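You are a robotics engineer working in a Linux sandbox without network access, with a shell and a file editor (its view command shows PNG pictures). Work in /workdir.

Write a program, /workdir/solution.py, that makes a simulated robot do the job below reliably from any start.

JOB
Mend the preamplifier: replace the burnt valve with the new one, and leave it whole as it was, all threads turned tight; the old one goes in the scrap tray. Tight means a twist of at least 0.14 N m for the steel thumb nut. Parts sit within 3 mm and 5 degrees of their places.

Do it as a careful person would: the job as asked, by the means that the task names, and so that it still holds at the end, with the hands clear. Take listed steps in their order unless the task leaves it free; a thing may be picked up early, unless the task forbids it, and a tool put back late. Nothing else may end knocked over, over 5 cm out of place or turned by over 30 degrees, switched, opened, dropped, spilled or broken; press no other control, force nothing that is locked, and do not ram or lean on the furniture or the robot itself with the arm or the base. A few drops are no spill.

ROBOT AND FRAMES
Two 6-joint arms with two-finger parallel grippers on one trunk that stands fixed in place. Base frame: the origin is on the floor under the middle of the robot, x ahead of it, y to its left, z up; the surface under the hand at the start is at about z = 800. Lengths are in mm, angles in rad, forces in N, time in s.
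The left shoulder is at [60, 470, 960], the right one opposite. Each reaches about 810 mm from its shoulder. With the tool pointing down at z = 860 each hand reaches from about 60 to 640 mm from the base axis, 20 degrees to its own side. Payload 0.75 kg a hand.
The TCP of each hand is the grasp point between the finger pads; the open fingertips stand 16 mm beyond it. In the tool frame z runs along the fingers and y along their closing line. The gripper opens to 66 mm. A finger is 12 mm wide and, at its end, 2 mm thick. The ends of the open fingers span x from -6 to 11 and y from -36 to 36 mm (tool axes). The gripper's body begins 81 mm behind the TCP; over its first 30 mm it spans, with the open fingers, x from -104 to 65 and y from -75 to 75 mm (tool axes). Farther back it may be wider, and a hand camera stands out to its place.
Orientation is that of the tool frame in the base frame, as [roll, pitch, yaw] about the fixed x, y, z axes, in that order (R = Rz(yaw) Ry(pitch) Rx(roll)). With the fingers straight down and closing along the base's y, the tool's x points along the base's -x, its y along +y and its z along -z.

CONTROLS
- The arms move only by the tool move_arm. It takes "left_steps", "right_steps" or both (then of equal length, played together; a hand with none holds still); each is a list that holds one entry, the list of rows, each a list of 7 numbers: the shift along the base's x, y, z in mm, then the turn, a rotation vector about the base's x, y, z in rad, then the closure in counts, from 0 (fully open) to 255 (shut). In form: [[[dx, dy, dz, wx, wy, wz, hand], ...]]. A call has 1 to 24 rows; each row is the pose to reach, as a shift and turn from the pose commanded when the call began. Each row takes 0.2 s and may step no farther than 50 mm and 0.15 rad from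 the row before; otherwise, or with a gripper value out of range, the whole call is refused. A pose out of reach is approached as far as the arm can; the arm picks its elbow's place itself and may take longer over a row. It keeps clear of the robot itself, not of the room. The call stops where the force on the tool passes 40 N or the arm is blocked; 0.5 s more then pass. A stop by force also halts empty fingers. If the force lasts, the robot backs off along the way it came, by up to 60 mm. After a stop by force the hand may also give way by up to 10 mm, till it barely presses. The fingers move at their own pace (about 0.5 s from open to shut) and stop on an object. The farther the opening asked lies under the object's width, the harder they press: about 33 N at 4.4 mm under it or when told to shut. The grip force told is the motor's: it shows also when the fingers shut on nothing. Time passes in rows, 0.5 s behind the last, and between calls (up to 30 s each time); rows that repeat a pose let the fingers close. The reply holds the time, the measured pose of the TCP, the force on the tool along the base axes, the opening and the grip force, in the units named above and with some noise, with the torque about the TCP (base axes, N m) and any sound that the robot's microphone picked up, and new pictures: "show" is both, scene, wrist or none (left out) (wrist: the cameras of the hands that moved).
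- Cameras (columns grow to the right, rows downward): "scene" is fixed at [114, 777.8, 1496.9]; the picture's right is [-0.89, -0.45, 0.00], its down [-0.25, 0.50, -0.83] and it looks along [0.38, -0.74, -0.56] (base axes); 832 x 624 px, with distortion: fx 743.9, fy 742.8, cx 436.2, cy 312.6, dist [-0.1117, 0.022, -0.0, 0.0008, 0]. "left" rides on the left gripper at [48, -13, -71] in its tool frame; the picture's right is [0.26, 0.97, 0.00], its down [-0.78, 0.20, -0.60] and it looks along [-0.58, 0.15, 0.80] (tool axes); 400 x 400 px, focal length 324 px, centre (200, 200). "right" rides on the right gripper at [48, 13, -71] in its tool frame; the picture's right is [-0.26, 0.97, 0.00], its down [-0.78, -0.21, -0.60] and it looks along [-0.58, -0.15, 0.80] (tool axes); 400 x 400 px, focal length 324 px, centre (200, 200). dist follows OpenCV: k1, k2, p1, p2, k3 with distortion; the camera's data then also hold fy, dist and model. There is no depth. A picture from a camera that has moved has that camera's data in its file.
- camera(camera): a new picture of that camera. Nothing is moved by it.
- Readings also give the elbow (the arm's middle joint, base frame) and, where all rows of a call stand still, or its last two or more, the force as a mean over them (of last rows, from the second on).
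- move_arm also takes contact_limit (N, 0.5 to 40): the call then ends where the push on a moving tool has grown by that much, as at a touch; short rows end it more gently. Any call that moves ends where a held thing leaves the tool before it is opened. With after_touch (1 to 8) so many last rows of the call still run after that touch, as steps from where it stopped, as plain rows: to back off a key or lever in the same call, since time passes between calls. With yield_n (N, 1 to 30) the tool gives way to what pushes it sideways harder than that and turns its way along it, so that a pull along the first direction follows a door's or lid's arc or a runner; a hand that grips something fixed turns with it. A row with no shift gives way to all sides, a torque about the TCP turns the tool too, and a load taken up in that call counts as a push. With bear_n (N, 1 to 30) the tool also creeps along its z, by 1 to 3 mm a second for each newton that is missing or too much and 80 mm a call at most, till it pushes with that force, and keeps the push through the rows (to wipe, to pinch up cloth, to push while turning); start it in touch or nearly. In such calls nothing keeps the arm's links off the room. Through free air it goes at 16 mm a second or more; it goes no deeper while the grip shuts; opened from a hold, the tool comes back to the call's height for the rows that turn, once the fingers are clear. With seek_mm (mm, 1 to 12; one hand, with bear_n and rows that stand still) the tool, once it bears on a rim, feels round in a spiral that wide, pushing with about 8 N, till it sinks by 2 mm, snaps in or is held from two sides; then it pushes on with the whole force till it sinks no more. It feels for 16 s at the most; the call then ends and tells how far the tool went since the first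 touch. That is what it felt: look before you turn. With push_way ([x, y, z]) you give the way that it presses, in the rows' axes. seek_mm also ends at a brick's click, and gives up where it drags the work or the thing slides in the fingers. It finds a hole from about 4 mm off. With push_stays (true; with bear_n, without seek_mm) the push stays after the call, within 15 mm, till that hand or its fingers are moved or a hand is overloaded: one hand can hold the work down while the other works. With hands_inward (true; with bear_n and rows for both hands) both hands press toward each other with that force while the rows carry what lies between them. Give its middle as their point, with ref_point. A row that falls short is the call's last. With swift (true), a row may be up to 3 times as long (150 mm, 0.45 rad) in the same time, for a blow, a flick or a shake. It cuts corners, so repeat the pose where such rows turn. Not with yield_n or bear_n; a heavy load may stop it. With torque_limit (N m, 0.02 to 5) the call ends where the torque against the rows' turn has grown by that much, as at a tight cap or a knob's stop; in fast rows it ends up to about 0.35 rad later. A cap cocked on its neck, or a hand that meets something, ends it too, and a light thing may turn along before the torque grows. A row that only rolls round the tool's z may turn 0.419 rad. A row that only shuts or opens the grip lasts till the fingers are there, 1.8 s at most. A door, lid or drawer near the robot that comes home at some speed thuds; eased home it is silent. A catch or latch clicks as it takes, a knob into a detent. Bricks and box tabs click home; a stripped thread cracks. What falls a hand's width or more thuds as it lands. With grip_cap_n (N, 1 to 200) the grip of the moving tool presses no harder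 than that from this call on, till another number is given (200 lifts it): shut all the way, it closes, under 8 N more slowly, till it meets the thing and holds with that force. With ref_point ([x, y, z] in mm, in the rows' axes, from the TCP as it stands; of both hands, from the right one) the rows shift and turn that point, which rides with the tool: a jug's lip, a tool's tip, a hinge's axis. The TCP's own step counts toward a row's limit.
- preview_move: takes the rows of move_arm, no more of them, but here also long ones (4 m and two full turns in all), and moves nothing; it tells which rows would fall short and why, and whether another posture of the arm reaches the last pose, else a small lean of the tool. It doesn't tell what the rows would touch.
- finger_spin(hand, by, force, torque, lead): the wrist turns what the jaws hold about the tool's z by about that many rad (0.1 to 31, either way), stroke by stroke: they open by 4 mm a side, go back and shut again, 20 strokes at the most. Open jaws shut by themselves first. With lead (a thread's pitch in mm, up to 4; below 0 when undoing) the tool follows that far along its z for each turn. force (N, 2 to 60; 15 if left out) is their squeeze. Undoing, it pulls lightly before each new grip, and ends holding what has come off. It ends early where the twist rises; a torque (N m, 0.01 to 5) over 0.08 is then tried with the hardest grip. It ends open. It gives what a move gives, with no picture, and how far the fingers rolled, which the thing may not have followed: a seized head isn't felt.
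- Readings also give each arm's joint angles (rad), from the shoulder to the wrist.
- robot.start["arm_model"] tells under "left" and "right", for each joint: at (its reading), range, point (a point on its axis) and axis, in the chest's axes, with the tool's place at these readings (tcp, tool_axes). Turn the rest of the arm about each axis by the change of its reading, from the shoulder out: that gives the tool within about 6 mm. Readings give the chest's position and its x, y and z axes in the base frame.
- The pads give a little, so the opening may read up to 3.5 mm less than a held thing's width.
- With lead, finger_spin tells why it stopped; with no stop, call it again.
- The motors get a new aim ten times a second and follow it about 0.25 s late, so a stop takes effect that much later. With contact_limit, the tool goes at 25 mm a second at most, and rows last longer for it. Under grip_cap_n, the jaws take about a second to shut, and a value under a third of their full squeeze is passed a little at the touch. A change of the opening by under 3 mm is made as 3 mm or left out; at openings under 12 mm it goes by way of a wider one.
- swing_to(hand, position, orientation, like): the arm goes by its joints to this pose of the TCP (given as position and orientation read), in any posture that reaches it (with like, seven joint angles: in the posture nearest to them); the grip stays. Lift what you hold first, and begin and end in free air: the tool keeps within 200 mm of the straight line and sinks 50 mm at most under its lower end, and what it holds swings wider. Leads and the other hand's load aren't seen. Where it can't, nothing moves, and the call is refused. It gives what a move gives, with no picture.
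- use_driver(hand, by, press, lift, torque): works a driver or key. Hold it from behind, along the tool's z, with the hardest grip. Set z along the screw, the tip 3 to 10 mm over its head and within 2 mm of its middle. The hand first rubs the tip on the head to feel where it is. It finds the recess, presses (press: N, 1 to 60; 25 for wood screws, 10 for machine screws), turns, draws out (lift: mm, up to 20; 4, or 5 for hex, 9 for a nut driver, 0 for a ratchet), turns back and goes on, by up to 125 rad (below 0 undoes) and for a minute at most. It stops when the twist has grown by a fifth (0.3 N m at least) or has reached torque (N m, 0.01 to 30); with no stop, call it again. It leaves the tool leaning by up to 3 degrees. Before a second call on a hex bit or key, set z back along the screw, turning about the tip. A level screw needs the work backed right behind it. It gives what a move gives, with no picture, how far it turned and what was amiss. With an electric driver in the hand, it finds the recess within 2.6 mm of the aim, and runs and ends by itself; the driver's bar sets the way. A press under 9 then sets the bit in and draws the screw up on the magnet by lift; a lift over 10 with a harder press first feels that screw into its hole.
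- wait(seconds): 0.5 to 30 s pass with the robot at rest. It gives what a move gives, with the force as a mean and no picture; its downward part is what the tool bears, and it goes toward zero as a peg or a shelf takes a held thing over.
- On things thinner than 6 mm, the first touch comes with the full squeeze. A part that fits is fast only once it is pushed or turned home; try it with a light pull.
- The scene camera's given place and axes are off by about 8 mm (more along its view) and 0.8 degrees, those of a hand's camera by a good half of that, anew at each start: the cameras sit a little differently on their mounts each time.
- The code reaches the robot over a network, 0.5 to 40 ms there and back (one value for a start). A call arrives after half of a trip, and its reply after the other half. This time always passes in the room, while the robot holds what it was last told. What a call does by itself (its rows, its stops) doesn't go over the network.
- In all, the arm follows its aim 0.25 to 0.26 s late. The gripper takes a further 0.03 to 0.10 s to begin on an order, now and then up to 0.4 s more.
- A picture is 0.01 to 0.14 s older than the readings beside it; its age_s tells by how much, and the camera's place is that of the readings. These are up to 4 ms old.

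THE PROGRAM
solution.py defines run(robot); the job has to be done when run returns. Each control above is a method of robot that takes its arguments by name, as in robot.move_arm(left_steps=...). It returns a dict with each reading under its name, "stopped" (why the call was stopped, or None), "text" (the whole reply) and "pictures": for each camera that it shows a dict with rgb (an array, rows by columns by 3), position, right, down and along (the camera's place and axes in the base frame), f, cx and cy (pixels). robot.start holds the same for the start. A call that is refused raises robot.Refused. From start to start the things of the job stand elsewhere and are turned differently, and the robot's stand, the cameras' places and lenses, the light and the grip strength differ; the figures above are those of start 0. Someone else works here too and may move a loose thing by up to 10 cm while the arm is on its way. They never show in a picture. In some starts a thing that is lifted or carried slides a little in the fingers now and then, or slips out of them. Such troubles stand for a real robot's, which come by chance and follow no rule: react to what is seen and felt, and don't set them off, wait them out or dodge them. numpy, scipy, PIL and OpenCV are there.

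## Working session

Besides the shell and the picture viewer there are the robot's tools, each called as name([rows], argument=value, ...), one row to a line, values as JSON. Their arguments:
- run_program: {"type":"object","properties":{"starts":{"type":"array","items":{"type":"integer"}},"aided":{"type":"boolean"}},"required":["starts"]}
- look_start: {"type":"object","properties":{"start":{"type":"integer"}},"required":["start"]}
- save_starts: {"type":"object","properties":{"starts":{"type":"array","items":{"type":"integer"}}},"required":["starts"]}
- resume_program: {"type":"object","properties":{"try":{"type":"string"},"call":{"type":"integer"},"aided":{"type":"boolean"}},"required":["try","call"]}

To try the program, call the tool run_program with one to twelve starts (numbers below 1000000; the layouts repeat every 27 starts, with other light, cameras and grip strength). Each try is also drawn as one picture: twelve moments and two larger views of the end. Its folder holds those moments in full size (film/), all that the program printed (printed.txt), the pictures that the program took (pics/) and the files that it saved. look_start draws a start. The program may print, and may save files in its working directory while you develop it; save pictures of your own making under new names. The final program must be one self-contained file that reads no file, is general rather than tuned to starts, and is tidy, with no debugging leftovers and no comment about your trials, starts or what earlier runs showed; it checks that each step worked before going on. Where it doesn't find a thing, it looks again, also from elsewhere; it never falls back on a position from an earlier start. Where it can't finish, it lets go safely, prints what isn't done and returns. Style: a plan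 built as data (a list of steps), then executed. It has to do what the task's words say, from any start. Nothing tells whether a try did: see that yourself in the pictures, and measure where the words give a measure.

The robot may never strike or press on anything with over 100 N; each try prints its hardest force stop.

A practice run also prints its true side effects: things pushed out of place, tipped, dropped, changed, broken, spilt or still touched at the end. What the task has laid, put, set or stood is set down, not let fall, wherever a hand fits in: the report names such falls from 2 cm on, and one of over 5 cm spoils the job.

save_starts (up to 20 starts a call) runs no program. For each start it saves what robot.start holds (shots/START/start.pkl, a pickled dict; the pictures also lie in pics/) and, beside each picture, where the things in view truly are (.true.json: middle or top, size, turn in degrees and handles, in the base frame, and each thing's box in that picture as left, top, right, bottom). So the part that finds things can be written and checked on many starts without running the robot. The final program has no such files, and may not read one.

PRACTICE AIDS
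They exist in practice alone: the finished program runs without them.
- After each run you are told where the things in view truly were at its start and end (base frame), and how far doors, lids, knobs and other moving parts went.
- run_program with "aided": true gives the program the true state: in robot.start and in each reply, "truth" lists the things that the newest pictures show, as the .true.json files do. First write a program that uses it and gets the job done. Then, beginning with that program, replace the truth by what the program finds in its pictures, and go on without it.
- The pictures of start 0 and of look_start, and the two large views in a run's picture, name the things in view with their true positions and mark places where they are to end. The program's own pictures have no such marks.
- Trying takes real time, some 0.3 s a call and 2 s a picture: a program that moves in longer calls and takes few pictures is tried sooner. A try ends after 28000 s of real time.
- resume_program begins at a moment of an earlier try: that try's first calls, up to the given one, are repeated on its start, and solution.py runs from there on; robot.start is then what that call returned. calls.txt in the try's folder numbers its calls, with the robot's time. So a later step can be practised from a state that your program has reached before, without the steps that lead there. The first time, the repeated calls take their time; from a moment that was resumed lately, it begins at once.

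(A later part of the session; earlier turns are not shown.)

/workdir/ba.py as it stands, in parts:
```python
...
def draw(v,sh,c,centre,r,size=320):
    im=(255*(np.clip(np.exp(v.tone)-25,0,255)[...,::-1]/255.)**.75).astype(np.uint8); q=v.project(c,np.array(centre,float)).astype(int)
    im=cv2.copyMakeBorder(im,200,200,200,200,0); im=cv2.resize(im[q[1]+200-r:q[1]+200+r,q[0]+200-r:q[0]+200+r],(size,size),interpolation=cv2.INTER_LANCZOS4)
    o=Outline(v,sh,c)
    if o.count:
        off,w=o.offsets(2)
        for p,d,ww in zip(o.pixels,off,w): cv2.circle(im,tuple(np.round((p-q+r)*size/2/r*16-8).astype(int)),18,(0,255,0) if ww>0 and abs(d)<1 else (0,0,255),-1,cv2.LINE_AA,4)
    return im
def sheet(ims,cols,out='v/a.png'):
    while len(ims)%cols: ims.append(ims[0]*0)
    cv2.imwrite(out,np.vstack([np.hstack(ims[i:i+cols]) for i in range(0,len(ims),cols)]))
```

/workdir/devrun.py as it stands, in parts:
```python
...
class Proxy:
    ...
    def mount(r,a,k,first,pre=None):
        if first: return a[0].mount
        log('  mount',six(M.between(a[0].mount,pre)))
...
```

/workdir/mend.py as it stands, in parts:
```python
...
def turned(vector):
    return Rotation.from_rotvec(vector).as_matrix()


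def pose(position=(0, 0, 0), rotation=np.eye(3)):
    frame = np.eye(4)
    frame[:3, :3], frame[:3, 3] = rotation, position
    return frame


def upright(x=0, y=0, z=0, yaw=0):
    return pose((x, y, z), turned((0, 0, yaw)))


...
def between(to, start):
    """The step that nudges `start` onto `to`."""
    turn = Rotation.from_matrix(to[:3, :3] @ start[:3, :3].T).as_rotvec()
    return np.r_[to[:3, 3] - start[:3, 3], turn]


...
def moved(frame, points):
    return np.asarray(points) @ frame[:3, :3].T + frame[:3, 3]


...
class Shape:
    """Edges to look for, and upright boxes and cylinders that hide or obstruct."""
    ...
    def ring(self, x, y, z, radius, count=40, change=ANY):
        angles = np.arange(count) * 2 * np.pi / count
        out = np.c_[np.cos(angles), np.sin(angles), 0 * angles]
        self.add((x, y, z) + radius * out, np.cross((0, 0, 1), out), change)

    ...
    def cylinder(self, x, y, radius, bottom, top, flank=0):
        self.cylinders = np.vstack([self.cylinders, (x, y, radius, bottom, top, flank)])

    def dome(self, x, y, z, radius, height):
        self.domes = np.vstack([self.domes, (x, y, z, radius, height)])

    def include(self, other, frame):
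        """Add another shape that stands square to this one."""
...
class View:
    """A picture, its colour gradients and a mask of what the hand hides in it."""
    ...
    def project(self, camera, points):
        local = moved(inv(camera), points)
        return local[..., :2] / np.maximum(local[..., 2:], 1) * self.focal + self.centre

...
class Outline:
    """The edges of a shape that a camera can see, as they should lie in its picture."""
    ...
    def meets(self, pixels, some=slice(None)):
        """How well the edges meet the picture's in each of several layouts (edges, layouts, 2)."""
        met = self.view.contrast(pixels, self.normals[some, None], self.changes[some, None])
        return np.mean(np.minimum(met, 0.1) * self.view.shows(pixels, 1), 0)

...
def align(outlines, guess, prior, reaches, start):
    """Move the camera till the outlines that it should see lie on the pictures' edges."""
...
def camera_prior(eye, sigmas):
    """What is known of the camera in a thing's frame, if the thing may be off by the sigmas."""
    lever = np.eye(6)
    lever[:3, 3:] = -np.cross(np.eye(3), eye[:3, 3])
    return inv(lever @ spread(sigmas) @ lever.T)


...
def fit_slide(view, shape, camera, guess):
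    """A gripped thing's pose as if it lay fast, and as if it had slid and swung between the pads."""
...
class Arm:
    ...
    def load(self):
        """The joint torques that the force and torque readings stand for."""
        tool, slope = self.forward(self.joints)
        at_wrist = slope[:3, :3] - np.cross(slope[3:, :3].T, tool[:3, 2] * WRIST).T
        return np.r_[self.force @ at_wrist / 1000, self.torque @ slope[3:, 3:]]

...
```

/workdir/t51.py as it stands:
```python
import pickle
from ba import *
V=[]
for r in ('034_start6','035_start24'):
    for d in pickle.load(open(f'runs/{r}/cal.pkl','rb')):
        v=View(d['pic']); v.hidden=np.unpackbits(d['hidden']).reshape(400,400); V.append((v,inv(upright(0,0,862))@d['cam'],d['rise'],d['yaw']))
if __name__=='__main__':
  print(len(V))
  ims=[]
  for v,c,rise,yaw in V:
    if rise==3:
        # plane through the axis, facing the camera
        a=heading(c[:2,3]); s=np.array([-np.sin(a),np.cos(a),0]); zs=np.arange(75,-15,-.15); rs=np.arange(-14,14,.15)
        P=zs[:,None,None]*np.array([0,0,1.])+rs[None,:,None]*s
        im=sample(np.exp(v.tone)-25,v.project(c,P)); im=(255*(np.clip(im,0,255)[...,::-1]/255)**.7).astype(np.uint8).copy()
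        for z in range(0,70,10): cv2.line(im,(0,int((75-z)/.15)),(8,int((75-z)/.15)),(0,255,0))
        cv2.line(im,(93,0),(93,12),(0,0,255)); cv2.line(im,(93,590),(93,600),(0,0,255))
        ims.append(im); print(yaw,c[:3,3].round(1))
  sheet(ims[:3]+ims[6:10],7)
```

```bash
cd /workdir; grep -v "sight" runs/036_start0/trace.txt | cut -c1-170 | head -90
```

```text
 448   671 STEP 9 put_on left nut
 451   680   thing 0.51 85 [ 2.1  3.4  0.2  0.  -0.   0. ]
 453   681   thing 0.79 84 [-0.8 -0.1  0.4  0.  -0.  -0. ]
 455   683   trim [ 0.3 -0.4  3.2  0.1  0.  -0.2] -> [-0.8 -0.1 -1.   0.3  0.6 -0.3] 1 True
 456   684   take left nut left pinch [-102.4  193.9  827.2] yaw 15 tilt 1 [-1.4  0.6 -1.6] 31.0 [([342.0, 304.0, 822.0], 36.0, 0), ([343.0, 364.0, 822.0], 95.0, 0)]
 457   685   shut left nut left pinch [-102.4  193.9  827.3] yaw 15 tilt 1 [ 1.1 -0.2 -0.1] 19.4 
 458   686   lift left nut left pinch [-104.2  194.9  847. ] yaw 15 tilt 1 [ 1.4 -1.8 -7.8] 19.4 
 460   690   slide 0.30 48 [ 0.1 -0.   0.1  0.   0.   0. ] 0.30 47 [ 0.3 -0.  -0.1 -0.  -0.   0. ] err (array([ 0.3, -0.5, -0.9]), 0)
 462   692   slide 0.22 48 [ 0.1  0.   0.1 -0.  -0.   0. ] 0.27 47 [ 0.3 -0.1  0.3 -0.  -0.2 -0. ] err (array([-0.4, -0.8, -1.5]), 1)
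 463   694   hover left nut left pinch [ -1.2  91.1 971.9] yaw -36 tilt 1 [ 1.6 -1.4  4.2] 19.4 
 466   697   trim [-0.7  0.7  7.8  0.1  0.1  0.1] -> [0.3 0.1 4.2 0.1 0.2 0.1] 3 True
 467   698   land 6.2 [-0.5  0.1  7.2] [-8.6  4.4 -1. ]
 468   699   pull -9 [ -0.7  90.8 959.1] [-2.8  0.5 11.6] 19.4 lifting -12.8
 468   699   enter left nut left pinch [ -0.7  90.8 959.1] yaw -36 tilt 2 [-2.8  0.5 11.6] 19.4 
 469   700   pull -9 [ -0.7  90.8 959.1] [-1.1  0.4 11.7] 19.4 lifting -12.3
 470   701   pull -9 [ -0.7  90.9 959.1] [ 1.3 -2.2 15.5] 19.4 lifting -14.6
 471   702   pull -9 [ -0.8  90.8 959. ] [-0.2  0.  13. ] 19.4 lifting -13.1
 472   703   pull -9 [ -0.8  90.9 959. ] [ 0.   0.6 11.7] 19.4 lifting -11.9
 472   703   settle left nut left pinch [ -0.8  90.9 959. ] yaw -36 tilt 2 [ 0.   0.6 11.7] 19.4 
 473   704   roll -1.571  [  1.1  91.  958.6] [-0.9  0.3  7.9] twist 0.01 19.4 q6 -1.588
 479   715   roll -3.142  [  0.4  90.  957.5] [ 6.1 -3.3  0.4] twist -0.0 19.8 q6 -1.572
 482   722   roll -3.142  [ -0.2  89.4 956.4] [ 2.2 -0.9 -0.2] twist 0.01 19.8 q6 -1.576
 486   729   roll -3.142  [ -0.   91.  956.2] [ 2.7 -1.  -0.1] twist 0.06 19.8 q6 -1.573
 489   737   roll -3.142  [ -0.9  91.2 955.3] [-1.9  2.3  0.7] twist -0.01 19.8 q6 -1.573
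 492   743   roll -3.142  [ -0.4  91.3 956. ] [-10.8   8.8  -1. ] twist -0.0 19.8 q6 -1.567
 495   750   roll -3.142  [ -1.   90.2 954.8] [ 5.5 -3.1  2.8] twist -0.02 19.8 q6 -1.582
 499   758   roll -3.142  [ -1.1  89.4 954.8] [-6.1  4.2 -0.3] twist 0.01 19.8 q6 -1.572
 501   764   roll -3.142  [ -1.3  89.  954.9] [-3.4  2.1  0.4] twist 0.07 19.8 q6 -1.574
 505   772   roll -3.142  [ -1.2  89.7 952.6] [ 4.6 -2.9 -2.3] twist -0.0 19.8 q6 -1.57
 507   778   roll -3.142  [ -1.2  89.7 953.7] [ 0.9 -1.5 -4.2] twist 0.01 19.8 q6 -1.563
 511   785   roll -3.142  [ -0.7  90.4 953.5] [-4.7  2.8 -0.4] twist -0.02 19.8 q6 -1.578
 513   790    ! stopped in row 9 (left hand): the torque grew by the amount asked; the commanded pose is now the measured one
 513   790   roll -3.142 STOP [ -1.1  90.9 953. ] [-3.   1.2  0.2] twist 0.04 20.5 q6 -0.406
 513   790   screw_down left nut left pinch [ -1.1  90.9 953. ] yaw -58 tilt 0 [-3.   1.2  0.2] 20.5 
 518   794   roll -0.012  [ -0.3  89.4 952.2] [ 6.9 -3.8  4.1] twist 0.08 20.7 q6 0.002
 519   795   roll -0.012  [ -0.3  89.4 952.2] [ 6.1 -4.4  3.6] twist 0.1 20.7 q6 0.001
 520   796   roll -0.012  [ -0.3  89.4 952.2] [-3.8  2.2 -0.7] twist 0.14 20.7 q6 -0.007
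 521   796   roll -0.012  [ -0.2  89.4 952. ] [ 9.8 -7.4  7.3] twist 0.14 20.7 q6 -0.026
 522   797   roll -0.012  [ -0.2  89.3 952. ] [ 3.7 -2.6  1.6] twist 0.18 20.7 q6 -0.035
 523   798   roll -0.012  [ -0.3  89.5 952.2] [-4.1  1.6  0.8] twist 0.14 20.7 q6 -0.046
 524   799   roll -0.012  [ -0.4  89.4 952.2] [ 1.3 -1.9  0. ] twist 0.12 20.5 q6 -0.065
 525   799   roll -0.012  [ -0.5  89.6 952.1] [ 6.4 -4.5  3.8] twist 0.1 20.5 q6 -0.079
 526   800   roll -0.012  [ -0.4  89.4 952. ] [ 8.1 -6.9  6.5] twist 0.07 20.5 q6 -0.095
 527   801   roll -0.012  [ -0.6  89.6 952.1] [-4.   3.6 -1. ] twist 0.07 20.5 q6 -0.103
 528   802   roll -0.012  [ -0.3  89.5 952. ] [ 8.1 -5.3  5.7] twist 0.09 20.2 q6 -0.122
 529   802   roll -0.012  [ -0.6  89.6 952.1] [-3.5  1.7 -0.7] twist 0.07 20.2 q6 -0.131
 530   803   roll -0.012  [ -0.5  89.9 952.2] [-3.2  1.6  0. ] twist 0.05 20.2 q6 -0.151
 531   804   roll -0.012  [ -0.7  89.8 952.3] [-5.9  5.  -1. ] twist 0.0 20.0 q6 -0.157
 532   804   roll -0.012  [ -0.7  89.9 952.2] [ 3.2 -2.7  2.3] twist 0.01 20.0 q6 -0.171
 533   805   roll -0.012  [ -0.7  89.9 952.1] [ 2.9 -2.8  2.4] twist -0.01 19.8 q6 -0.187
 534   806   roll -0.012  [ -0.7  90.  952.1] [-1.4  1.2 -0.5] twist -0.03 19.8 q6 -0.194
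 535   806   roll -0.012  [ -0.7  90.  952.1] [ 3. -2.  2.] twist -0.02 19.8 q6 -0.215
 536   807   roll -0.012  [ -0.7  90.  952.1] [-0.4 -0.2  2.5] twist 0.03 19.8 q6 -0.222
 537   808   roll -0.012  [ -0.6  89.9 952.2] [ 0.4 -0.2  2.4] twist 0.03 19.8 q6 -0.229
 538   809   roll -0.012  [ -0.5  89.9 952.1] [-0.5 -0.4  2.1] twist 0.09 19.6 q6 -0.24
 539   809   roll -0.012  [ -0.5  89.8 952.1] [ 3.6 -3.1  5.5] twist 0.04 19.6 q6 -0.25
 540   810   roll -0.012  [ -0.6  89.8 952.1] [-2.7  1.1  0.2] twist 0.16 19.6 q6 -0.255
 541   811   roll -0.012  [ -0.4  89.7 952.1] [ 7.5 -4.9  5.9] twist 0.11 19.6 q6 -0.265
 542   811   roll -0.012  [ -0.7  89.9 952.2] [-7.   4.9  1. ] twist 0.11 19.6 q6 -0.279
 543   812   roll -0.012  [ -0.5  89.8 952.1] [ 7.5 -5.8  6.5] twist 0.2 19.6 q6 -0.284
 544   813   roll -0.012  [ -0.5  89.8 952.1] [-2.7  1.4  0. ] twist 0.26 19.6 q6 -0.291
 545   814   roll -0.012  [ -0.6  89.9 952.1] [ 0.9 -0.2  0.3] twist 0.28 19.6 q6 -0.3
 545   814   tighten left nut left pinch [ -0.6  89.9 952.1] yaw -51 tilt 0 [ 0.9 -0.2  0.3] 19.6 
 548   817   release left nut left pinch [ -1.7  90.2 973.5] yaw -52 tilt 1 [ 3.1 -2.4 -6.1] 31.5 
 548   817 STEP 10 put_on right nut
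 550   821   thing 0.55 85 [ 6.1  6.6  0.5 -0.  -0.  -0. ]
 552   822   thing 0.71 85 [-0.5  0.1  0.8  0.  -0.  -0. ]
 553   823   trim [ 1.9  0.2 -0.3 -0.2 -0.2  0.1] -> [-0.1 -0.6 -0.6 -0.2  0.3 -0. ] 1 True
 559   830   trim [ 0.6  0.4  3.1 -0.  -0.2  0.1] -> [ 0.1 -0.   0.1  0.   0.3 -1.1] 5 True
 560   831   take right nut left pinch [-97.5 254.3 828.9] yaw -16 tilt 13 [-3.5  1.7 -0.9] 31.0 [([443.0, 203.0, 949.0], -28.0, 0), ([343.0, 364.0, 822.0], 95.0, 0)]
 561   832   shut right nut left pinch [-97.5 254.3 828.9] yaw -16 tilt 13 [-1.6  1.2 -0.5] 19.6 
 562   833   lift right nut left pinch [-99.  254.8 848.6] yaw -16 tilt 12 [ 1.3  0.  -8.8] 19.6 
 565   840   slide 0.44 49 [-0.  -0.1 -0.  -0.  -0.  -0. ] 0.67 48 [ 0.7 -0.3 -0.5 -0.  -1.3  0. ] err (array([-0.3,  1. , -0.7]), 2)
 567   842   slide 0.76 49 [ 0.  -0.2  0.   0.  -0.  -0. ] 0.76 49 [ 0.  -0.2  0.   0.  -0.1  0. ] err (array([0. , 1.4, 0.5]), 1)
 568   843   hover right nut left pinch [ -0.  -90.5 980.4] yaw -51 tilt 12 [ 13.2 -15.4   5.1] 19.6 
 573   849   trim [-0.2 -1.1 14.8 -0.3 -0.2 -0.3] -> [ 0.2  0.1  4.1  0.4  0.  -0.2] 5 True
 574   850   land 6.1 [ 0.2 -0.4 11. ] [-5.9  6.2  2.9]
 575   851   pull -9 [  0.6 -90.  965.7] [-1.9  1.2 11.1] 19.6 lifting -11.1
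 579   856   trim [-0.5 -0.9  5.   0.1  0.3 -0.2] -> [-0.4 -0.   4.3  0.3  0.3 -0.3] 3 True
 580   857   land 6.3 [-0.1 -0.5 11. ] [-12.4  13.5  -0.7]
 581   858   pull -9 [  0.2 -90.  965.6] [-5.6  6.8  8.2] 19.6 lifting -10.7
 588   866   trim [-0.4  0.4  8.3 -0.1 -0.2 -0.2] -> [ 0.4 -0.3  1.6  0.6  0.3 -0.2] 6 False
 589   868   land 3.6 [ 0.4  0.4 11.1] [-10.   12.1  -1.4]
 590   869   pull -9 [  0.7 -89.2 965.7] [  9.5 -10.   18.2] 19.6 lifting -12.1
 594   873   trim [-0.7  1.2  9.2 -0.1 -0.2 -0.2] -> [-0.5  0.2  4.1  0.1  0.1 -0.2] 3 True
 595   875   land 6.1 [-0.2 -1.1 11. ] [ 1.3 -2.3  3.1]
 596   876   pull -9 [ -1.1 -90.7 959.3] [ 2.  -2.7 10.4] 19.6 lifting -8.6
 596   876   enter right nut left pinch [ -1.1 -90.7 959.3] yaw -51 tilt 10 [ 2.  -2.7 10.4] 19.6 
 596   876   settle right nut left pinch [ -1.1 -90.7 959.3] yaw -51 tilt 10 [ 2.  -2.7 10.4] 19.6 
 597   877   roll -1.047  [ -2.  -90.6 957.6] [ 6.1 -6.1 12.3] twist 0.08 20.5 q6 -1.071
```

```bash
cd /workdir; grep -v "sight" runs/036_start0/trace.txt | cut -c1-150 | tail -n +91 | sed 's/  */ /g'
```

```text
 602 884 roll -2.094 [ -2. -91.1 955. ] [ 1.3 -2.1 0. ] twist 0.05 21.6 q6 -1.065
 604 889 roll -2.094 [ -1.7 -90.3 955.9] [ 1.3 -0.4 0.3] twist 0.05 20.7 q6 -1.044
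 610 896 roll -2.094 [ -1.7 -90.5 958.7] [-13.7 15.8 -1.3] twist 0.03 20.9 q6 -1.052
 614 904 roll -2.094 [ -1.5 -89.5 957. ] [ 6.6 -6. 7. ] twist 0.04 20.9 q6 -1.052
 620 913 roll -2.094 [ -2.2 -89.4 961.4] [ 18. -20.9 4.4] twist 0.04 20.2 q6 -1.048
 623 918 roll -2.094 [ -2.4 -92.3 956.1] [-8.6 9.4 0.2] twist 0.08 20.7 q6 -1.048
 627 924 roll -2.094 [ -2. -89.8 961. ] [ 8. -10.4 -0.6] twist 0.01 20.2 q6 -1.058
 630 929 roll -2.094 [ -2.4 -91.9 958.7] [ 4.2 -5.5 10.2] twist 0.08 20.5 q6 -1.051
 633 935 roll -2.094 [ -1.8 -88.9 961.6] [ 0.6 0.3 -3.5] twist 0.06 20.0 q6 -1.056
 636 940 roll -2.094 [ -1.8 -91.4 954.8] [-4.4 4.3 -0.1] twist 0.07 20.9 q6 -1.05
 640 946 roll -2.094 [ -2.2 -89.5 963.3] [ -9.4 9.1 -11.1] twist -0.0 19.4 q6 -1.064
 645 954 roll -2.094 [ -1.7 -89.5 961.4] [ 2.3 -1.6 -6.8] twist 0.04 20.0 q6 -1.047
 650 962 roll -2.094 [ -1.8 -90.1 958.1] [-13.2 15.4 -0.9] twist 0.06 20.7 q6 -1.052
 652 967 roll -2.094 [ -1.3 -90.4 955.6] [-0.1 -0.9 0.6] twist 0.02 20.7 q6 -1.045
 657 974 roll -2.094 [ -1.1 -90.1 954.5] [-4.7 5.9 0.5] twist 0.02 20.9 q6 -1.047
 660 982 ! stopped in row 7 (left hand): the held thing left the tool; the commanded pose is now the measured one
 660 982 roll -2.094 STOP [ -2.1 -89.7 965. ] [ 8.8 -9.5 4.7] twist -0.0 0.0 q6 -1.069
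 660 982 MISHAP stopped in row 7 (left hand): the held thing left the tool; the commanded pose is now the measured one
 671 999 trim [ 2.6 -1.1 0.2 -0.2 -0.3 -0.1] -> [-0.2 -1.3 1.9 0.2 -0.1 -0.5] 2 False
 677 1006 trim [-0.5 0. 2. -0.1 0.1 -0. ] -> [-0.2 0.2 -0.8 -0.1 0.1 0. ] 5 True
 678 1007 take right nut left pinch [ 0.2 -90.2 953.6] yaw -51 tilt 13 [ 8. -9.5 4.2] 31.0 [([443.0, 202.0, 949.0], -27.0, 0), ([447.0, 22.0, 94
 685 1016 ! stopped in row 7 (left hand): the torque grew by the amount asked; the commanded pose is now the measured one
 685 1016 roll -2.094 STOP [ -0.4 -90.1 954.1] [-7.8 7.7 -0.1] twist 0.04 20.9 q6 -0.382
 685 1016 screw_down right nut left pinch [ -0.4 -90.1 954.1] yaw -71 tilt 13 [-7.8 7.7 -0.1] 20.9 
 692 1022 roll -0.012 [ 0. -90.7 955.7] [ 12.4 -15.6 8.4] twist 0.03 20.5 q6 0.003
 693 1023 roll -0.012 [ -0.1 -90.8 955.8] [-14.4 15.8 -4.1] twist 0.07 20.5 q6 -0.002
 694 1024 roll -0.012 [ -0.2 -90.6 955.8] [-7.4 7.3 -0.8] twist 0.08 20.5 q6 -0.017
 695 1025 roll -0.012 [ -0.3 -90.7 955.8] [-13.7 14.9 -4.8] twist 0.06 20.5 q6 -0.034
 696 1025 roll -0.012 [ -0. -90.9 955.7] [ 11.3 -14. 7.2] twist 0.05 20.2 q6 -0.052
 697 1026 roll -0.012 [ -0.2 -90.7 955.8] [-11.7 13.1 -2.5] twist 0.05 20.2 q6 -0.058
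 698 1027 roll -0.012 [ 0. -91.1 955.7] [ 11.9 -12.4 8.1] twist 0.01 20.2 q6 -0.075
 699 1028 roll -0.012 [ -0.2 -90.9 955.8] [-12.7 13.9 -2.2] twist 0.03 20.0 q6 -0.083
 700 1028 roll -0.012 [ -0.2 -91. 955.8] [-9.5 9.6 -0.1] twist 0.05 20.0 q6 -0.098
 701 1029 roll -0.012 [ -0.3 -91. 955.8] [-15.1 17.6 -2.2] twist 0.02 20.0 q6 -0.108
 702 1030 roll -0.012 [ -0.2 -91.1 956. ] [ 2.4 -5.3 3.7] twist -0.01 19.8 q6 -0.127
 703 1030 roll -0.012 [ 0.1 -91.3 956.1] [ 10. -11.4 7.2] twist -0.06 19.8 q6 -0.146
 704 1031 roll -0.012 [ -0.1 -91.3 956. ] [ 5. -7.4 4. ] twist -0.05 19.8 q6 -0.151
 705 1032 roll -0.012 [ 0.1 -91.4 956.1] [ 11.7 -14. 6.5] twist 0.07 19.8 q6 -0.161
 706 1033 roll -0.012 [ -0.2 -91.3 956.2] [-12.1 13.9 -2.2] twist 0.06 19.8 q6 -0.165
 707 1033 roll -0.012 [ 0. -91.6 956.1] [ 11. -14.6 8.9] twist 0.05 19.6 q6 -0.181
 708 1034 roll -0.012 [ -0.1 -91.5 956.2] [-1.6 0.4 -0.6] twist 0.14 19.6 q6 -0.185
 709 1035 roll -0.012 [ -0.1 -91.5 956.2] [ 3.1 -4.8 1.2] twist 0.17 19.6 q6 -0.191
 710 1036 roll -0.012 [ -0.1 -91.6 956.2] [0.1 0.1 0.2] twist 0.13 19.6 q6 -0.208
 711 1036 roll -0.012 [ -0.1 -91.7 956. ] [-14.1 15.6 -3.9] twist 0.16 19.4 q6 -0.21
 712 1037 roll -0.012 [ -0. -91.8 955.9] [-12.8 13.7 -2.6] twist 0.2 19.4 q6 -0.219
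 713 1038 roll -0.012 [ -0. -91.9 955.9] [ 0.1 -2.1 -0.1] twist 0.31 19.4 q6 -0.232
 713 1038 tighten right nut left pinch [ -0. -91.9 955.9] yaw -63 tilt 14 [ 0.1 -2.1 -0.1] 19.4 
 716 1041 release right nut left pinch [ 0.3 -92.2 980.7] yaw -63 tilt 14 [-13.6 17.1 -5.8] 31.5 
 716 1041 STEP 11 inspect amplifier
```

```bash
cd /workdir; cat > t53.py <<'E'
from t51 import *
import glob
H=[]
for f in ['029_start0/ov/0353','029_start0/ov/0355','029_start24/ov/0339','029_start24/ov/0341','029_start6/ov/0333','029_start6/ov/0335','030_start13/ov/0341','030_start13/ov/0471','030_start13/ov/0473','030_start19/ov/0287','030_start19/ov/0289','030_start19/ov/0408','030_start24/ov/0294','030_start24/ov/0296','030_start6/ov/0301','030_start6/ov/0303','031_start13/ov/0339','031_start13/ov/0360','032_start19/ov/0287','032_start19/ov/0323']:
    d=pickle.load(open(f'runs/{f}.slide','rb')); v=View(d['pic']); v.hidden=np.unpackbits(d['hidden']).reshape(400,400); H.append((v,d,f))
def make(p):
    s=Shape()
    s.ring(0,0,p['zf'],p['rf'],24)
    s.ring(0,0,p['z3'],p['r3'],40)
    s.ring(0,0,p['z2'],p['r2'],36)
    s.cylinder(0,0,p['R'],p['z1'],p['z0'],3)
    s.dome(0,0,p['z0'],p['R'],p['H'])
    s.cylinder(0,0,1.4,48,p['zp'],3); s.ring(0,0,p['zp'],p['rt'],8)
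    s.cylinder(0,0,8,p['z3']-.3,p['z3']+.2); s.cylinder(0,0,5,15,40)
    return s
p0=dict(zf=8.9,rf=10.2,z3=15.3,r3=9.1,z2=36.5,r2=8.9,R=10.1,z1=39.6,z0=43.15,H=6.5,zp=53,rt=1)
if __name__=='__main__':
    np.set_printoptions(precision=1,suppress=True,linewidth=200)
    sh=Shape().include(make(p0),upright(z=-24)); views=[]
    for v,d,f in H:
        fa,sl=fit_slide(v,sh,d['mount'],d['guess']); print(f,*[f'{x.support:.2f} {between(inv(d["guess"])@x.frame,np.eye(4))*[1,1,1,57,57,57]}' for x in (fa,sl)])
        b=sl if sl.support>fa.support+.05 else fa
        views.append((v,upright(z=24)@inv(b.frame)@d['mount']))
    pickle.dump([c for v,c in views],open('hand_cams.pkl','wb'))
    sheet([draw(v,make(p0),c,(0,0,30),100,400) for v,c in [views[i] for i in (0,3,4,7,9,14)]],3)
E
python3 t53.py
```

```text
029_start0/ov/0353 0.26 [ 0.  -0.1 -0.   0.  -0.   0. ] 0.40 [ 0.4 -0.1 -1.1  0.   3.2 -0. ]
029_start0/ov/0355 0.26 [ 0.  -0.1 -0.1  0.1 -0.   0. ] 0.38 [ 0.3 -0.2 -0.8  0.   3.  -0. ]
029_start24/ov/0339 0.28 [-0.   0.1 -0.1 -0.1 -0.  -0. ] 0.28 [ 0.1 -0.  -0.2 -0.  -3.5 -0. ]
029_start24/ov/0341 0.27 [-0.   0.2 -0.  -0.  -0.1 -0. ] 0.33 [-0.5  0.2  0.2 -0.1  0.5  0. ]
029_start6/ov/0333 0.52 [-0.2  0.  -0.2 -0.1  0.1  0. ] 0.60 [-0.2 -0.  -0.1  0.1  2.1 -0. ]
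029_start6/ov/0335 0.42 [-0.2 -0.1 -0.2  0.   0.1 -0. ] 0.53 [-0.2 -0.  -0.1  0.   2.1 -0. ]
030_start13/ov/0341 0.32 [-0.1 -0.  -0.2  0.  -0.1  0. ] 0.38 [ 0.1  0.1 -1.2 -0.1 -2.  -0. ]
030_start13/ov/0471 0.36 [ 0.  -0.1 -0.1  0.  -0.   0. ] 0.36 [ 0.2 -0.  -0.2  0.1 -0.2  0. ]
030_start13/ov/0473 0.32 [ 0.1 -0.   0.1  0.1  0.1  0. ] 0.31 [ 0.1 -0.  -0.7  0.1 -1.1  0. ]
030_start19/ov/0287 0.55 [-0.1  0.1 -0.1 -0.  -0.1 -0. ] 0.61 [ 0.4  0.1 -1.5 -0.  -0.1  0. ]
030_start19/ov/0289 0.56 [-0.   0.1 -0.   0.   0.  -0. ] 0.65 [ 0.4  0.1 -1.6 -0.1 -0.4 -0. ]
030_start19/ov/0408 0.44 [-0.   0.1 -0.1 -0.  -0.1 -0. ] 0.53 [0.2 0.1 0.2 0.  3.9 0. ]
030_start24/ov/0294 0.28 [-0.   0.1  0.  -0.1 -0.1  0. ] 0.41 [-0.4  0.3  0.8 -0.2  0.2  0. ]
030_start24/ov/0296 0.30 [ 0.1  0.1  0.1 -0.   0.  -0. ] 0.38 [ 0.   0.1 -0.1 -0.1  2.1  0. ]
030_start6/ov/0301 0.48 [-0.2  0.  -0.5  0.1 -0.1 -0. ] 0.57 [ 0.3  0.1 -1.1  0.   2.1  0. ]
030_start6/ov/0303 0.46 [-0.3  0.1 -0.4  0.   0.   0. ] 0.61 [-0.1  0.1 -0.7  0.1  2.1  0. ]
031_start13/ov/0339 0.31 [-0.   0.  -0.1  0.  -0.  -0. ] 0.34 [ 0.1  0.1 -0.   0.  -2.3 -0. ]
031_start13/ov/0360 0.26 [ 0.1  0.   0.2 -0.   0.1  0. ] 0.23 [ 0.2 -0.  -0.8  0.  -0.8 -0. ]
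032_start19/ov/0287 0.62 [ 0.1 -0.1  0.  -0.  -0.1  0. ] 0.66 [ 0.7  0.  -1.1  0.  -1.2 -0. ]
032_start19/ov/0323 0.46 [-0.   0.1  0.  -0.1 -0.   0. ] 0.33 [-0.3 -0.   0.9  0.   2.1 -0. ]
```

View /workdir/v/a.png

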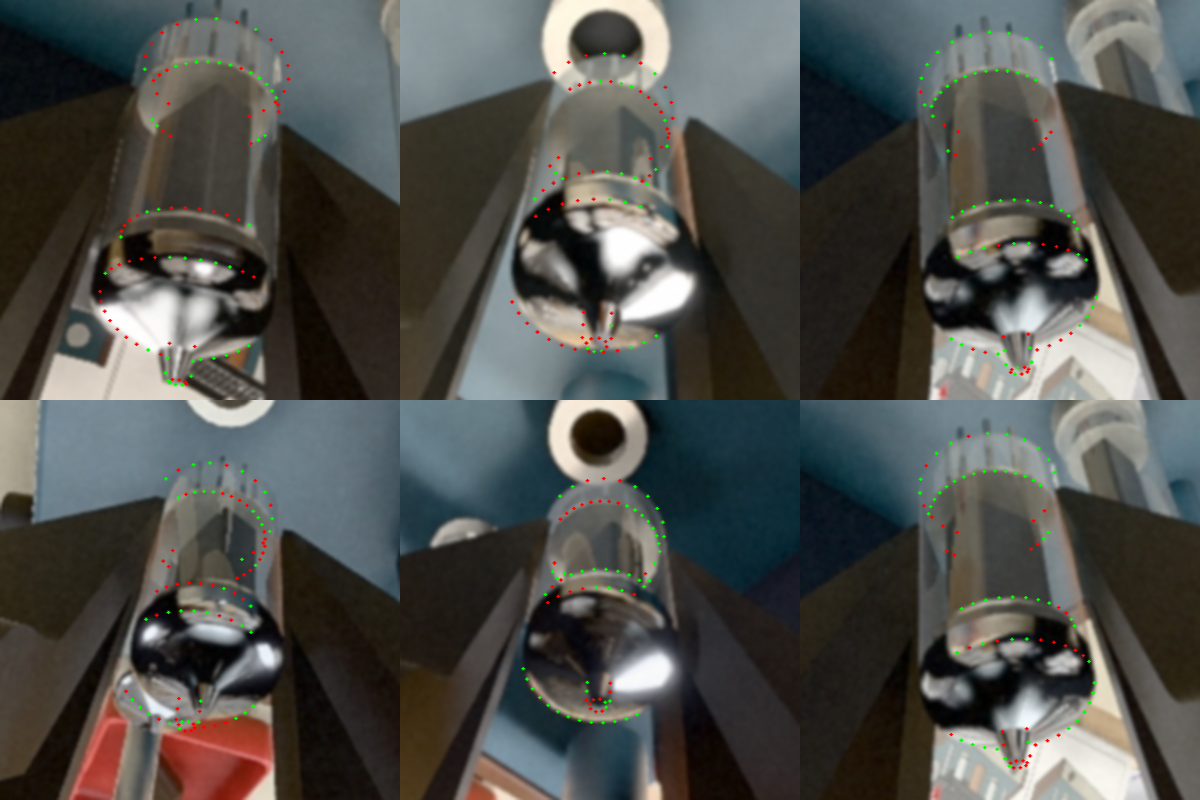

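```bash
cd /workdir; cat > t54.py <<'E'
from t53 import *
import time
np.set_printoptions(precision=1,suppress=True,linewidth=200)
def wide(v,sh,mount,guess,top=12):
    eye=inv(guess)@mount; o=Outline(v,sh,eye)
    G=np.array(list(product(np.arange(-4,4.1,.5),(-.6,-.3,0,.3,.6),np.arange(-4,4.1,.7),np.arange(-4,4.1,1.)*DEG,np.arange(-6,6.1,1.5)*DEG)))
    R=Rotation.from_rotvec(np.c_[G[:,3:],0*G[:,0]]).as_matrix(); sc=[]
    for i in range(0,len(G),20000):
        P=np.einsum('kij,nj->nki',R[i:i+20000],o.points)+G[i:i+20000,:3]; sc.append(o.meets(v.project(eye,P)))
    sc=np.concatenate(sc); fits=[]
    for i in np.argsort(-sc)[:top]:
        fits.append(align(lambda at:[Outline(v,sh,at)],eye,camera_prior(eye,(3,1,4,3*DEG,5*DEG,.1*DEG)),(3,2,2,1.5),inv(pose(G[i,:3],R[i]))@eye))
    f=max(fits,key=Fit.merit); return Fit(mount@inv(f.frame),None,f.support,f.count)
if __name__=='__main__':
    sh=Shape().include(make(p0),upright(z=-24)); views=[]
    for v,d,f in H:
        v.hidden[:]=0; t0=time.time(); b=wide(v,sh,d['mount'],d['guess']); T=d['truth'] if isinstance(d['truth'],list) else d['truth']['things']
        w=d['tool']@b.frame
        print(f,f'{b.support:.2f} {between(inv(d["guess"])@b.frame,np.eye(4))*[1,1,1,57,57,57]}','tilt',round(np.degrees(np.arccos(w[2,2])),1),'guess',round(np.degrees(np.arccos((d['tool']@d['guess'])[2,2])),1),'true',[t['tilt'] for t in T if t['name']=='new valve'],'y tip',moved(b.frame,(0,0,-7))[1].round(1),round(time.time()-t0))
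        views.append((v,upright(z=24)@inv(b.frame)@d['mount']))
    pickle.dump([c for v,c in views],open('hand_cams.pkl','wb'))
    sheet([draw(v,make(p0),c,(0,0,30),100,400) for v,c in [views[i] for i in (0,3,4,7,9,12)]],3)
E
python3 t54.py
```

```text
029_start0/ov/0353 0.49 [ 0.1 -1.  -0.4 -0.8  1.9 -0. ] tilt 2.2 guess 0.2 true [1] y tip -0.8 3
029_start0/ov/0355 0.40 [ 0.4 -0.7 -0.9  0.1  2.9 -0. ] tilt 3.1 guess 0.3 true [1] y tip -0.4 3
029_start24/ov/0339 0.42 [ 0.9  0.5 -0.8 -0.4 -1.5 -0. ] tilt 1.2 guess 0.4 true [1] y tip -0.6 2
029_start24/ov/0341 0.56 [ 0.2  0.8 -0.5  0.   0.2  0. ] tilt 0.4 guess 0.4 true [0] y tip -0.3 3
029_start6/ov/0333 0.59 [ 0.4 -0.2 -0.9  0.1  2.9  0. ] tilt 0.8 guess 2.1 true [2] y tip 0.1 3
029_start6/ov/0335 0.57 [-0.7 -0.1  0.4 -0.5  1.8  0. ] tilt 2.8 guess 1.0 true [1] y tip 0.2 3
030_start13/ov/0341 0.46 [ 0.1  0.4 -1.8 -1.  -2.6  0. ] tilt 2.9 guess 0.2 true [4] y tip -1.0 3
030_start13/ov/0471 0.47 [ 0.7  0.8 -1.4 -1.6 -3.5 -0. ] tilt 3.8 guess 0.1 true [2] y tip -0.7 2
030_start13/ov/0473 0.43 [ 0.2  0.5 -2.1 -1.6 -2.5 -0. ] tilt 3.1 guess 0.5 true [3] y tip -1.0 3
030_start19/ov/0287 0.66 [ 0.7  0.2 -1.7 -0.  -0.5 -0. ] tilt 0.9 guess 0.4 true [1] y tip 0.2 2
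030_start19/ov/0289 0.60 [ 1.   0.1 -2.4  0.7 -0.1 -0. ] tilt 0.9 guess 0.2 true [0] y tip 0.2 2
030_start19/ov/0408 0.60 [ 0.8  0.1 -1.1 -0.1  4.4 -0. ] tilt 4.6 guess 0.2 true [5] y tip 0.2 2
030_start24/ov/0294 0.48 [-0.4  0.6  0.8 -0.5 -0.   0. ] tilt 0.6 guess 0.2 true [0] y tip 0.0 3
030_start24/ov/0296 0.45 [-0.4  0.3  0.1 -1.5  1.5  0. ] tilt 2.4 guess 0.3 true [0] y tip -0.4 2
030_start6/ov/0301 0.57 [-0.1  0.1 -0.6  0.3  1.8  0. ] tilt 0.5 guess 1.8 true [3] y tip -0.1 3
030_start6/ov/0303 0.57 [-0.1  0.1 -0.6  0.1  2.1 -0. ] tilt 2.1 guess 0.0 true [1] y tip -0.2 3
031_start13/ov/0339 0.38 [ 1.   0.4 -1.1 -1.9 -2.2 -0. ] tilt 2.8 guess 0.2 true [1] y tip -1.4 2
031_start13/ov/0360 0.38 [ 0.5  0.5 -0.  -1.8 -0.3  0. ] tilt 2.0 guess 0.3 true [1] y tip -1.3 2
032_start19/ov/0287 0.66 [ 0.9 -0.1 -1.4  0.1  0.   0. ] tilt 0.4 guess 0.5 true [0] y tip 0.2 2
032_start19/ov/0323 0.47 [ 0.1  0.1 -0.1  0.5  1.5 -0. ] tilt 1.3 guess 0.5 true [7] y tip 0.3 2
```

View /workdir/v/a.png

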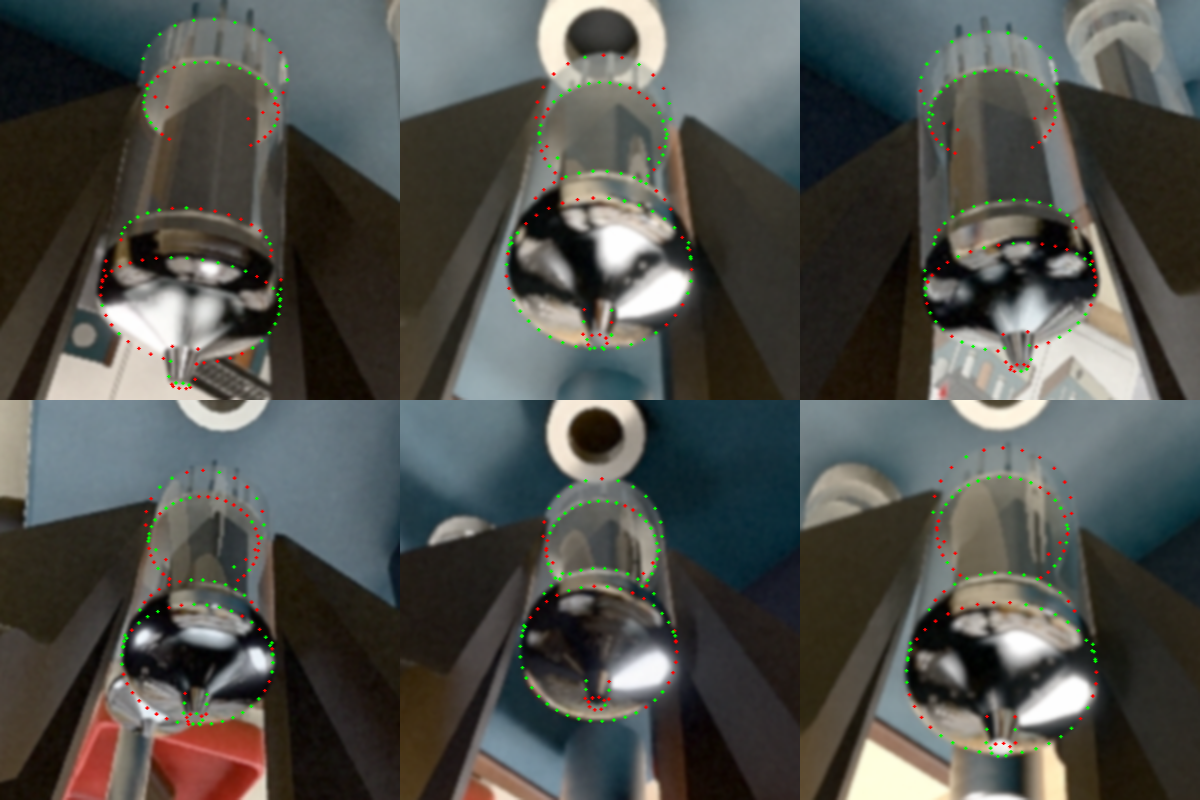

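```bash
cd /workdir; cat > t55.py <<'E'
from t53 import *
import time
np.set_printoptions(precision=1,suppress=True,linewidth=200)
def square(hold):
    x,_,z=hold[:3,3]; return pose((x,0,z),turned((0,-np.arctan2(hold[0,2],-hold[2,2]),0)))@DOWNWARD
def wide(v,sh,mount,guess,top=8):
    eye=inv(guess)@mount; o=Outline(v,sh,eye)
    G=np.array(list(product(np.arange(-4,4.1,.4),(0,),np.arange(-4,4.1,.5),(0,),np.arange(-7,7.1,1.)*DEG)))
    R=Rotation.from_rotvec(np.c_[G[:,3:],0*G[:,0]]).as_matrix()
    P=np.einsum('kij,nj->nki',R,o.points)+G[:,:3]; sc=o.meets(v.project(eye,P)); fits=[]
    for i in np.argsort(-sc)[:top]:
        fits.append(align(lambda at:[Outline(v,sh,at)],eye,camera_prior(eye,(3,.15,4,.3*DEG,5*DEG,.1*DEG)),(3,2,2,1.5),inv(pose(G[i,:3],R[i]))@eye))
    f=max(fits,key=Fit.merit); return Fit(mount@inv(f.frame),None,f.support,f.count)
if __name__=='__main__':
    sh=Shape().include(make(p0),upright(z=-24)); views=[]
    for v,d,f in H:
        v.hidden[:]=0; t0=time.time(); g=square(d['guess']); b=wide(v,sh,d['mount'],g); T=d['truth'] if isinstance(d['truth'],list) else d['truth']['things']
        w=d['tool']@b.frame
        print(f,between(inv(g)@d['guess'],np.eye(4))[[1,3]]*[1,57],f'{b.support:.2f} {between(inv(g)@b.frame,np.eye(4))*[1,1,1,57,57,57]}','tilt',round(np.degrees(np.arccos(w[2,2])),1),'true',[t['tilt'] for t in T if t['name']=='new valve'],'w',d['width'])
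        views.append((v,upright(z=24)@inv(b.frame)@d['mount']))
    pickle.dump([c for v,c in views],open('hand_cams.pkl','wb'))
    sheet([draw(v,make(p0),c,(0,0,30),100,400) for v,c in [views[i] for i in (0,3,4,7,9,12)]],3)
E
python3 t55.py
```

```text
029_start0/ov/0353 [ 0.3 -0.1] 0.41 [ 0.5 -0.  -1.   0.   2.7 -0. ] tilt 3.0 true [1] w 18.9
029_start0/ov/0355 [ 0.3 -0.1] 0.39 [ 2.2 -0.  -1.3  0.   0.9 -0. ] tilt 1.2 true [1] w 18.9
029_start24/ov/0339 [-1.1  0.2] 0.47 [-0.4  0.   0.5  0.   0.1 -0. ] tilt 0.6 true [1] w 19.0
029_start24/ov/0341 [-1.1  0.2] 0.59 [ 0.3 -0.  -0.9  0.   0.6  0. ] tilt 0.9 true [0] w 19.0
029_start6/ov/0333 [ 0.3 -0.1] 0.60 [ 0.5  0.  -1.1 -0.   3.   0. ] tilt 0.9 true [2] w 18.9
029_start6/ov/0335 [ 0.3 -0.1] 0.52 [-0.   0.  -0.5  0.   2.5  0. ] tilt 3.5 true [1] w 18.9
030_start13/ov/0341 [-1.3 -0. ] 0.44 [ 0.4 -0.  -2.3  0.   0.1 -0. ] tilt 0.2 true [4] w 19.1
030_start13/ov/0471 [-1.3 -0. ] 0.49 [ 0.1  0.  -1.4 -0.  -1.9 -0. ] tilt 1.9 true [2] w 19.0
030_start13/ov/0473 [-1.3 -0. ] 0.56 [ 0.1  0.  -2.6 -0.  -1.4  0. ] tilt 1.8 true [3] w 19.0
030_start19/ov/0287 [-0.1  0.2] 0.61 [ 0.5  0.  -1.3 -0.  -0.5 -0. ] tilt 0.9 true [1] w 19.1
030_start19/ov/0289 [-0.   0.2] 0.52 [ 0.5  0.  -1.9 -0.   0.   0. ] tilt 0.1 true [0] w 19.1
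030_start19/ov/0408 [0.  0.2] 0.56 [ 0.6  0.  -0.6 -0.   4.1  0. ] tilt 4.3 true [5] w 19.1
030_start24/ov/0294 [-0.5  0. ] 0.44 [-0.7  0.   1.3 -0.  -0.4 -0. ] tilt 0.3 true [0] w 19.0
030_start24/ov/0296 [-0.5  0. ] 0.43 [-0.3  0.   0.7 -0.   0.2 -0. ] tilt 0.4 true [0] w 19.0
030_start6/ov/0301 [-0.3 -0.3] 0.57 [-0.4 -0.  -0.2  0.   1.5 -0. ] tilt 0.7 true [3] w 18.9
030_start6/ov/0303 [-0.3 -0.3] 0.56 [-0.1 -0.  -0.5 -0.   1.9 -0. ] tilt 2.0 true [1] w 18.9
031_start13/ov/0339 [-1.6 -0.2] 0.45 [ 1.  -0.  -2.6  0.   1.3 -0. ] tilt 1.5 true [1] w 19.0
031_start13/ov/0360 [-1.6 -0.2] 0.47 [ 0.3 -0.  -0.7 -0.   2.8 -0. ] tilt 2.4 true [1] w 19.0
032_start19/ov/0287 [ 0.3 -0.1] 0.61 [ 0.7  0.  -1.1 -0.  -1.1  0. ] tilt 1.6 true [0] w 19.1
032_start19/ov/0323 [ 0.1 -0. ] 0.35 [ 0.4 -0.  -0.2  0.   4.3 -0. ] tilt 3.9 true [7] w 19.1
```

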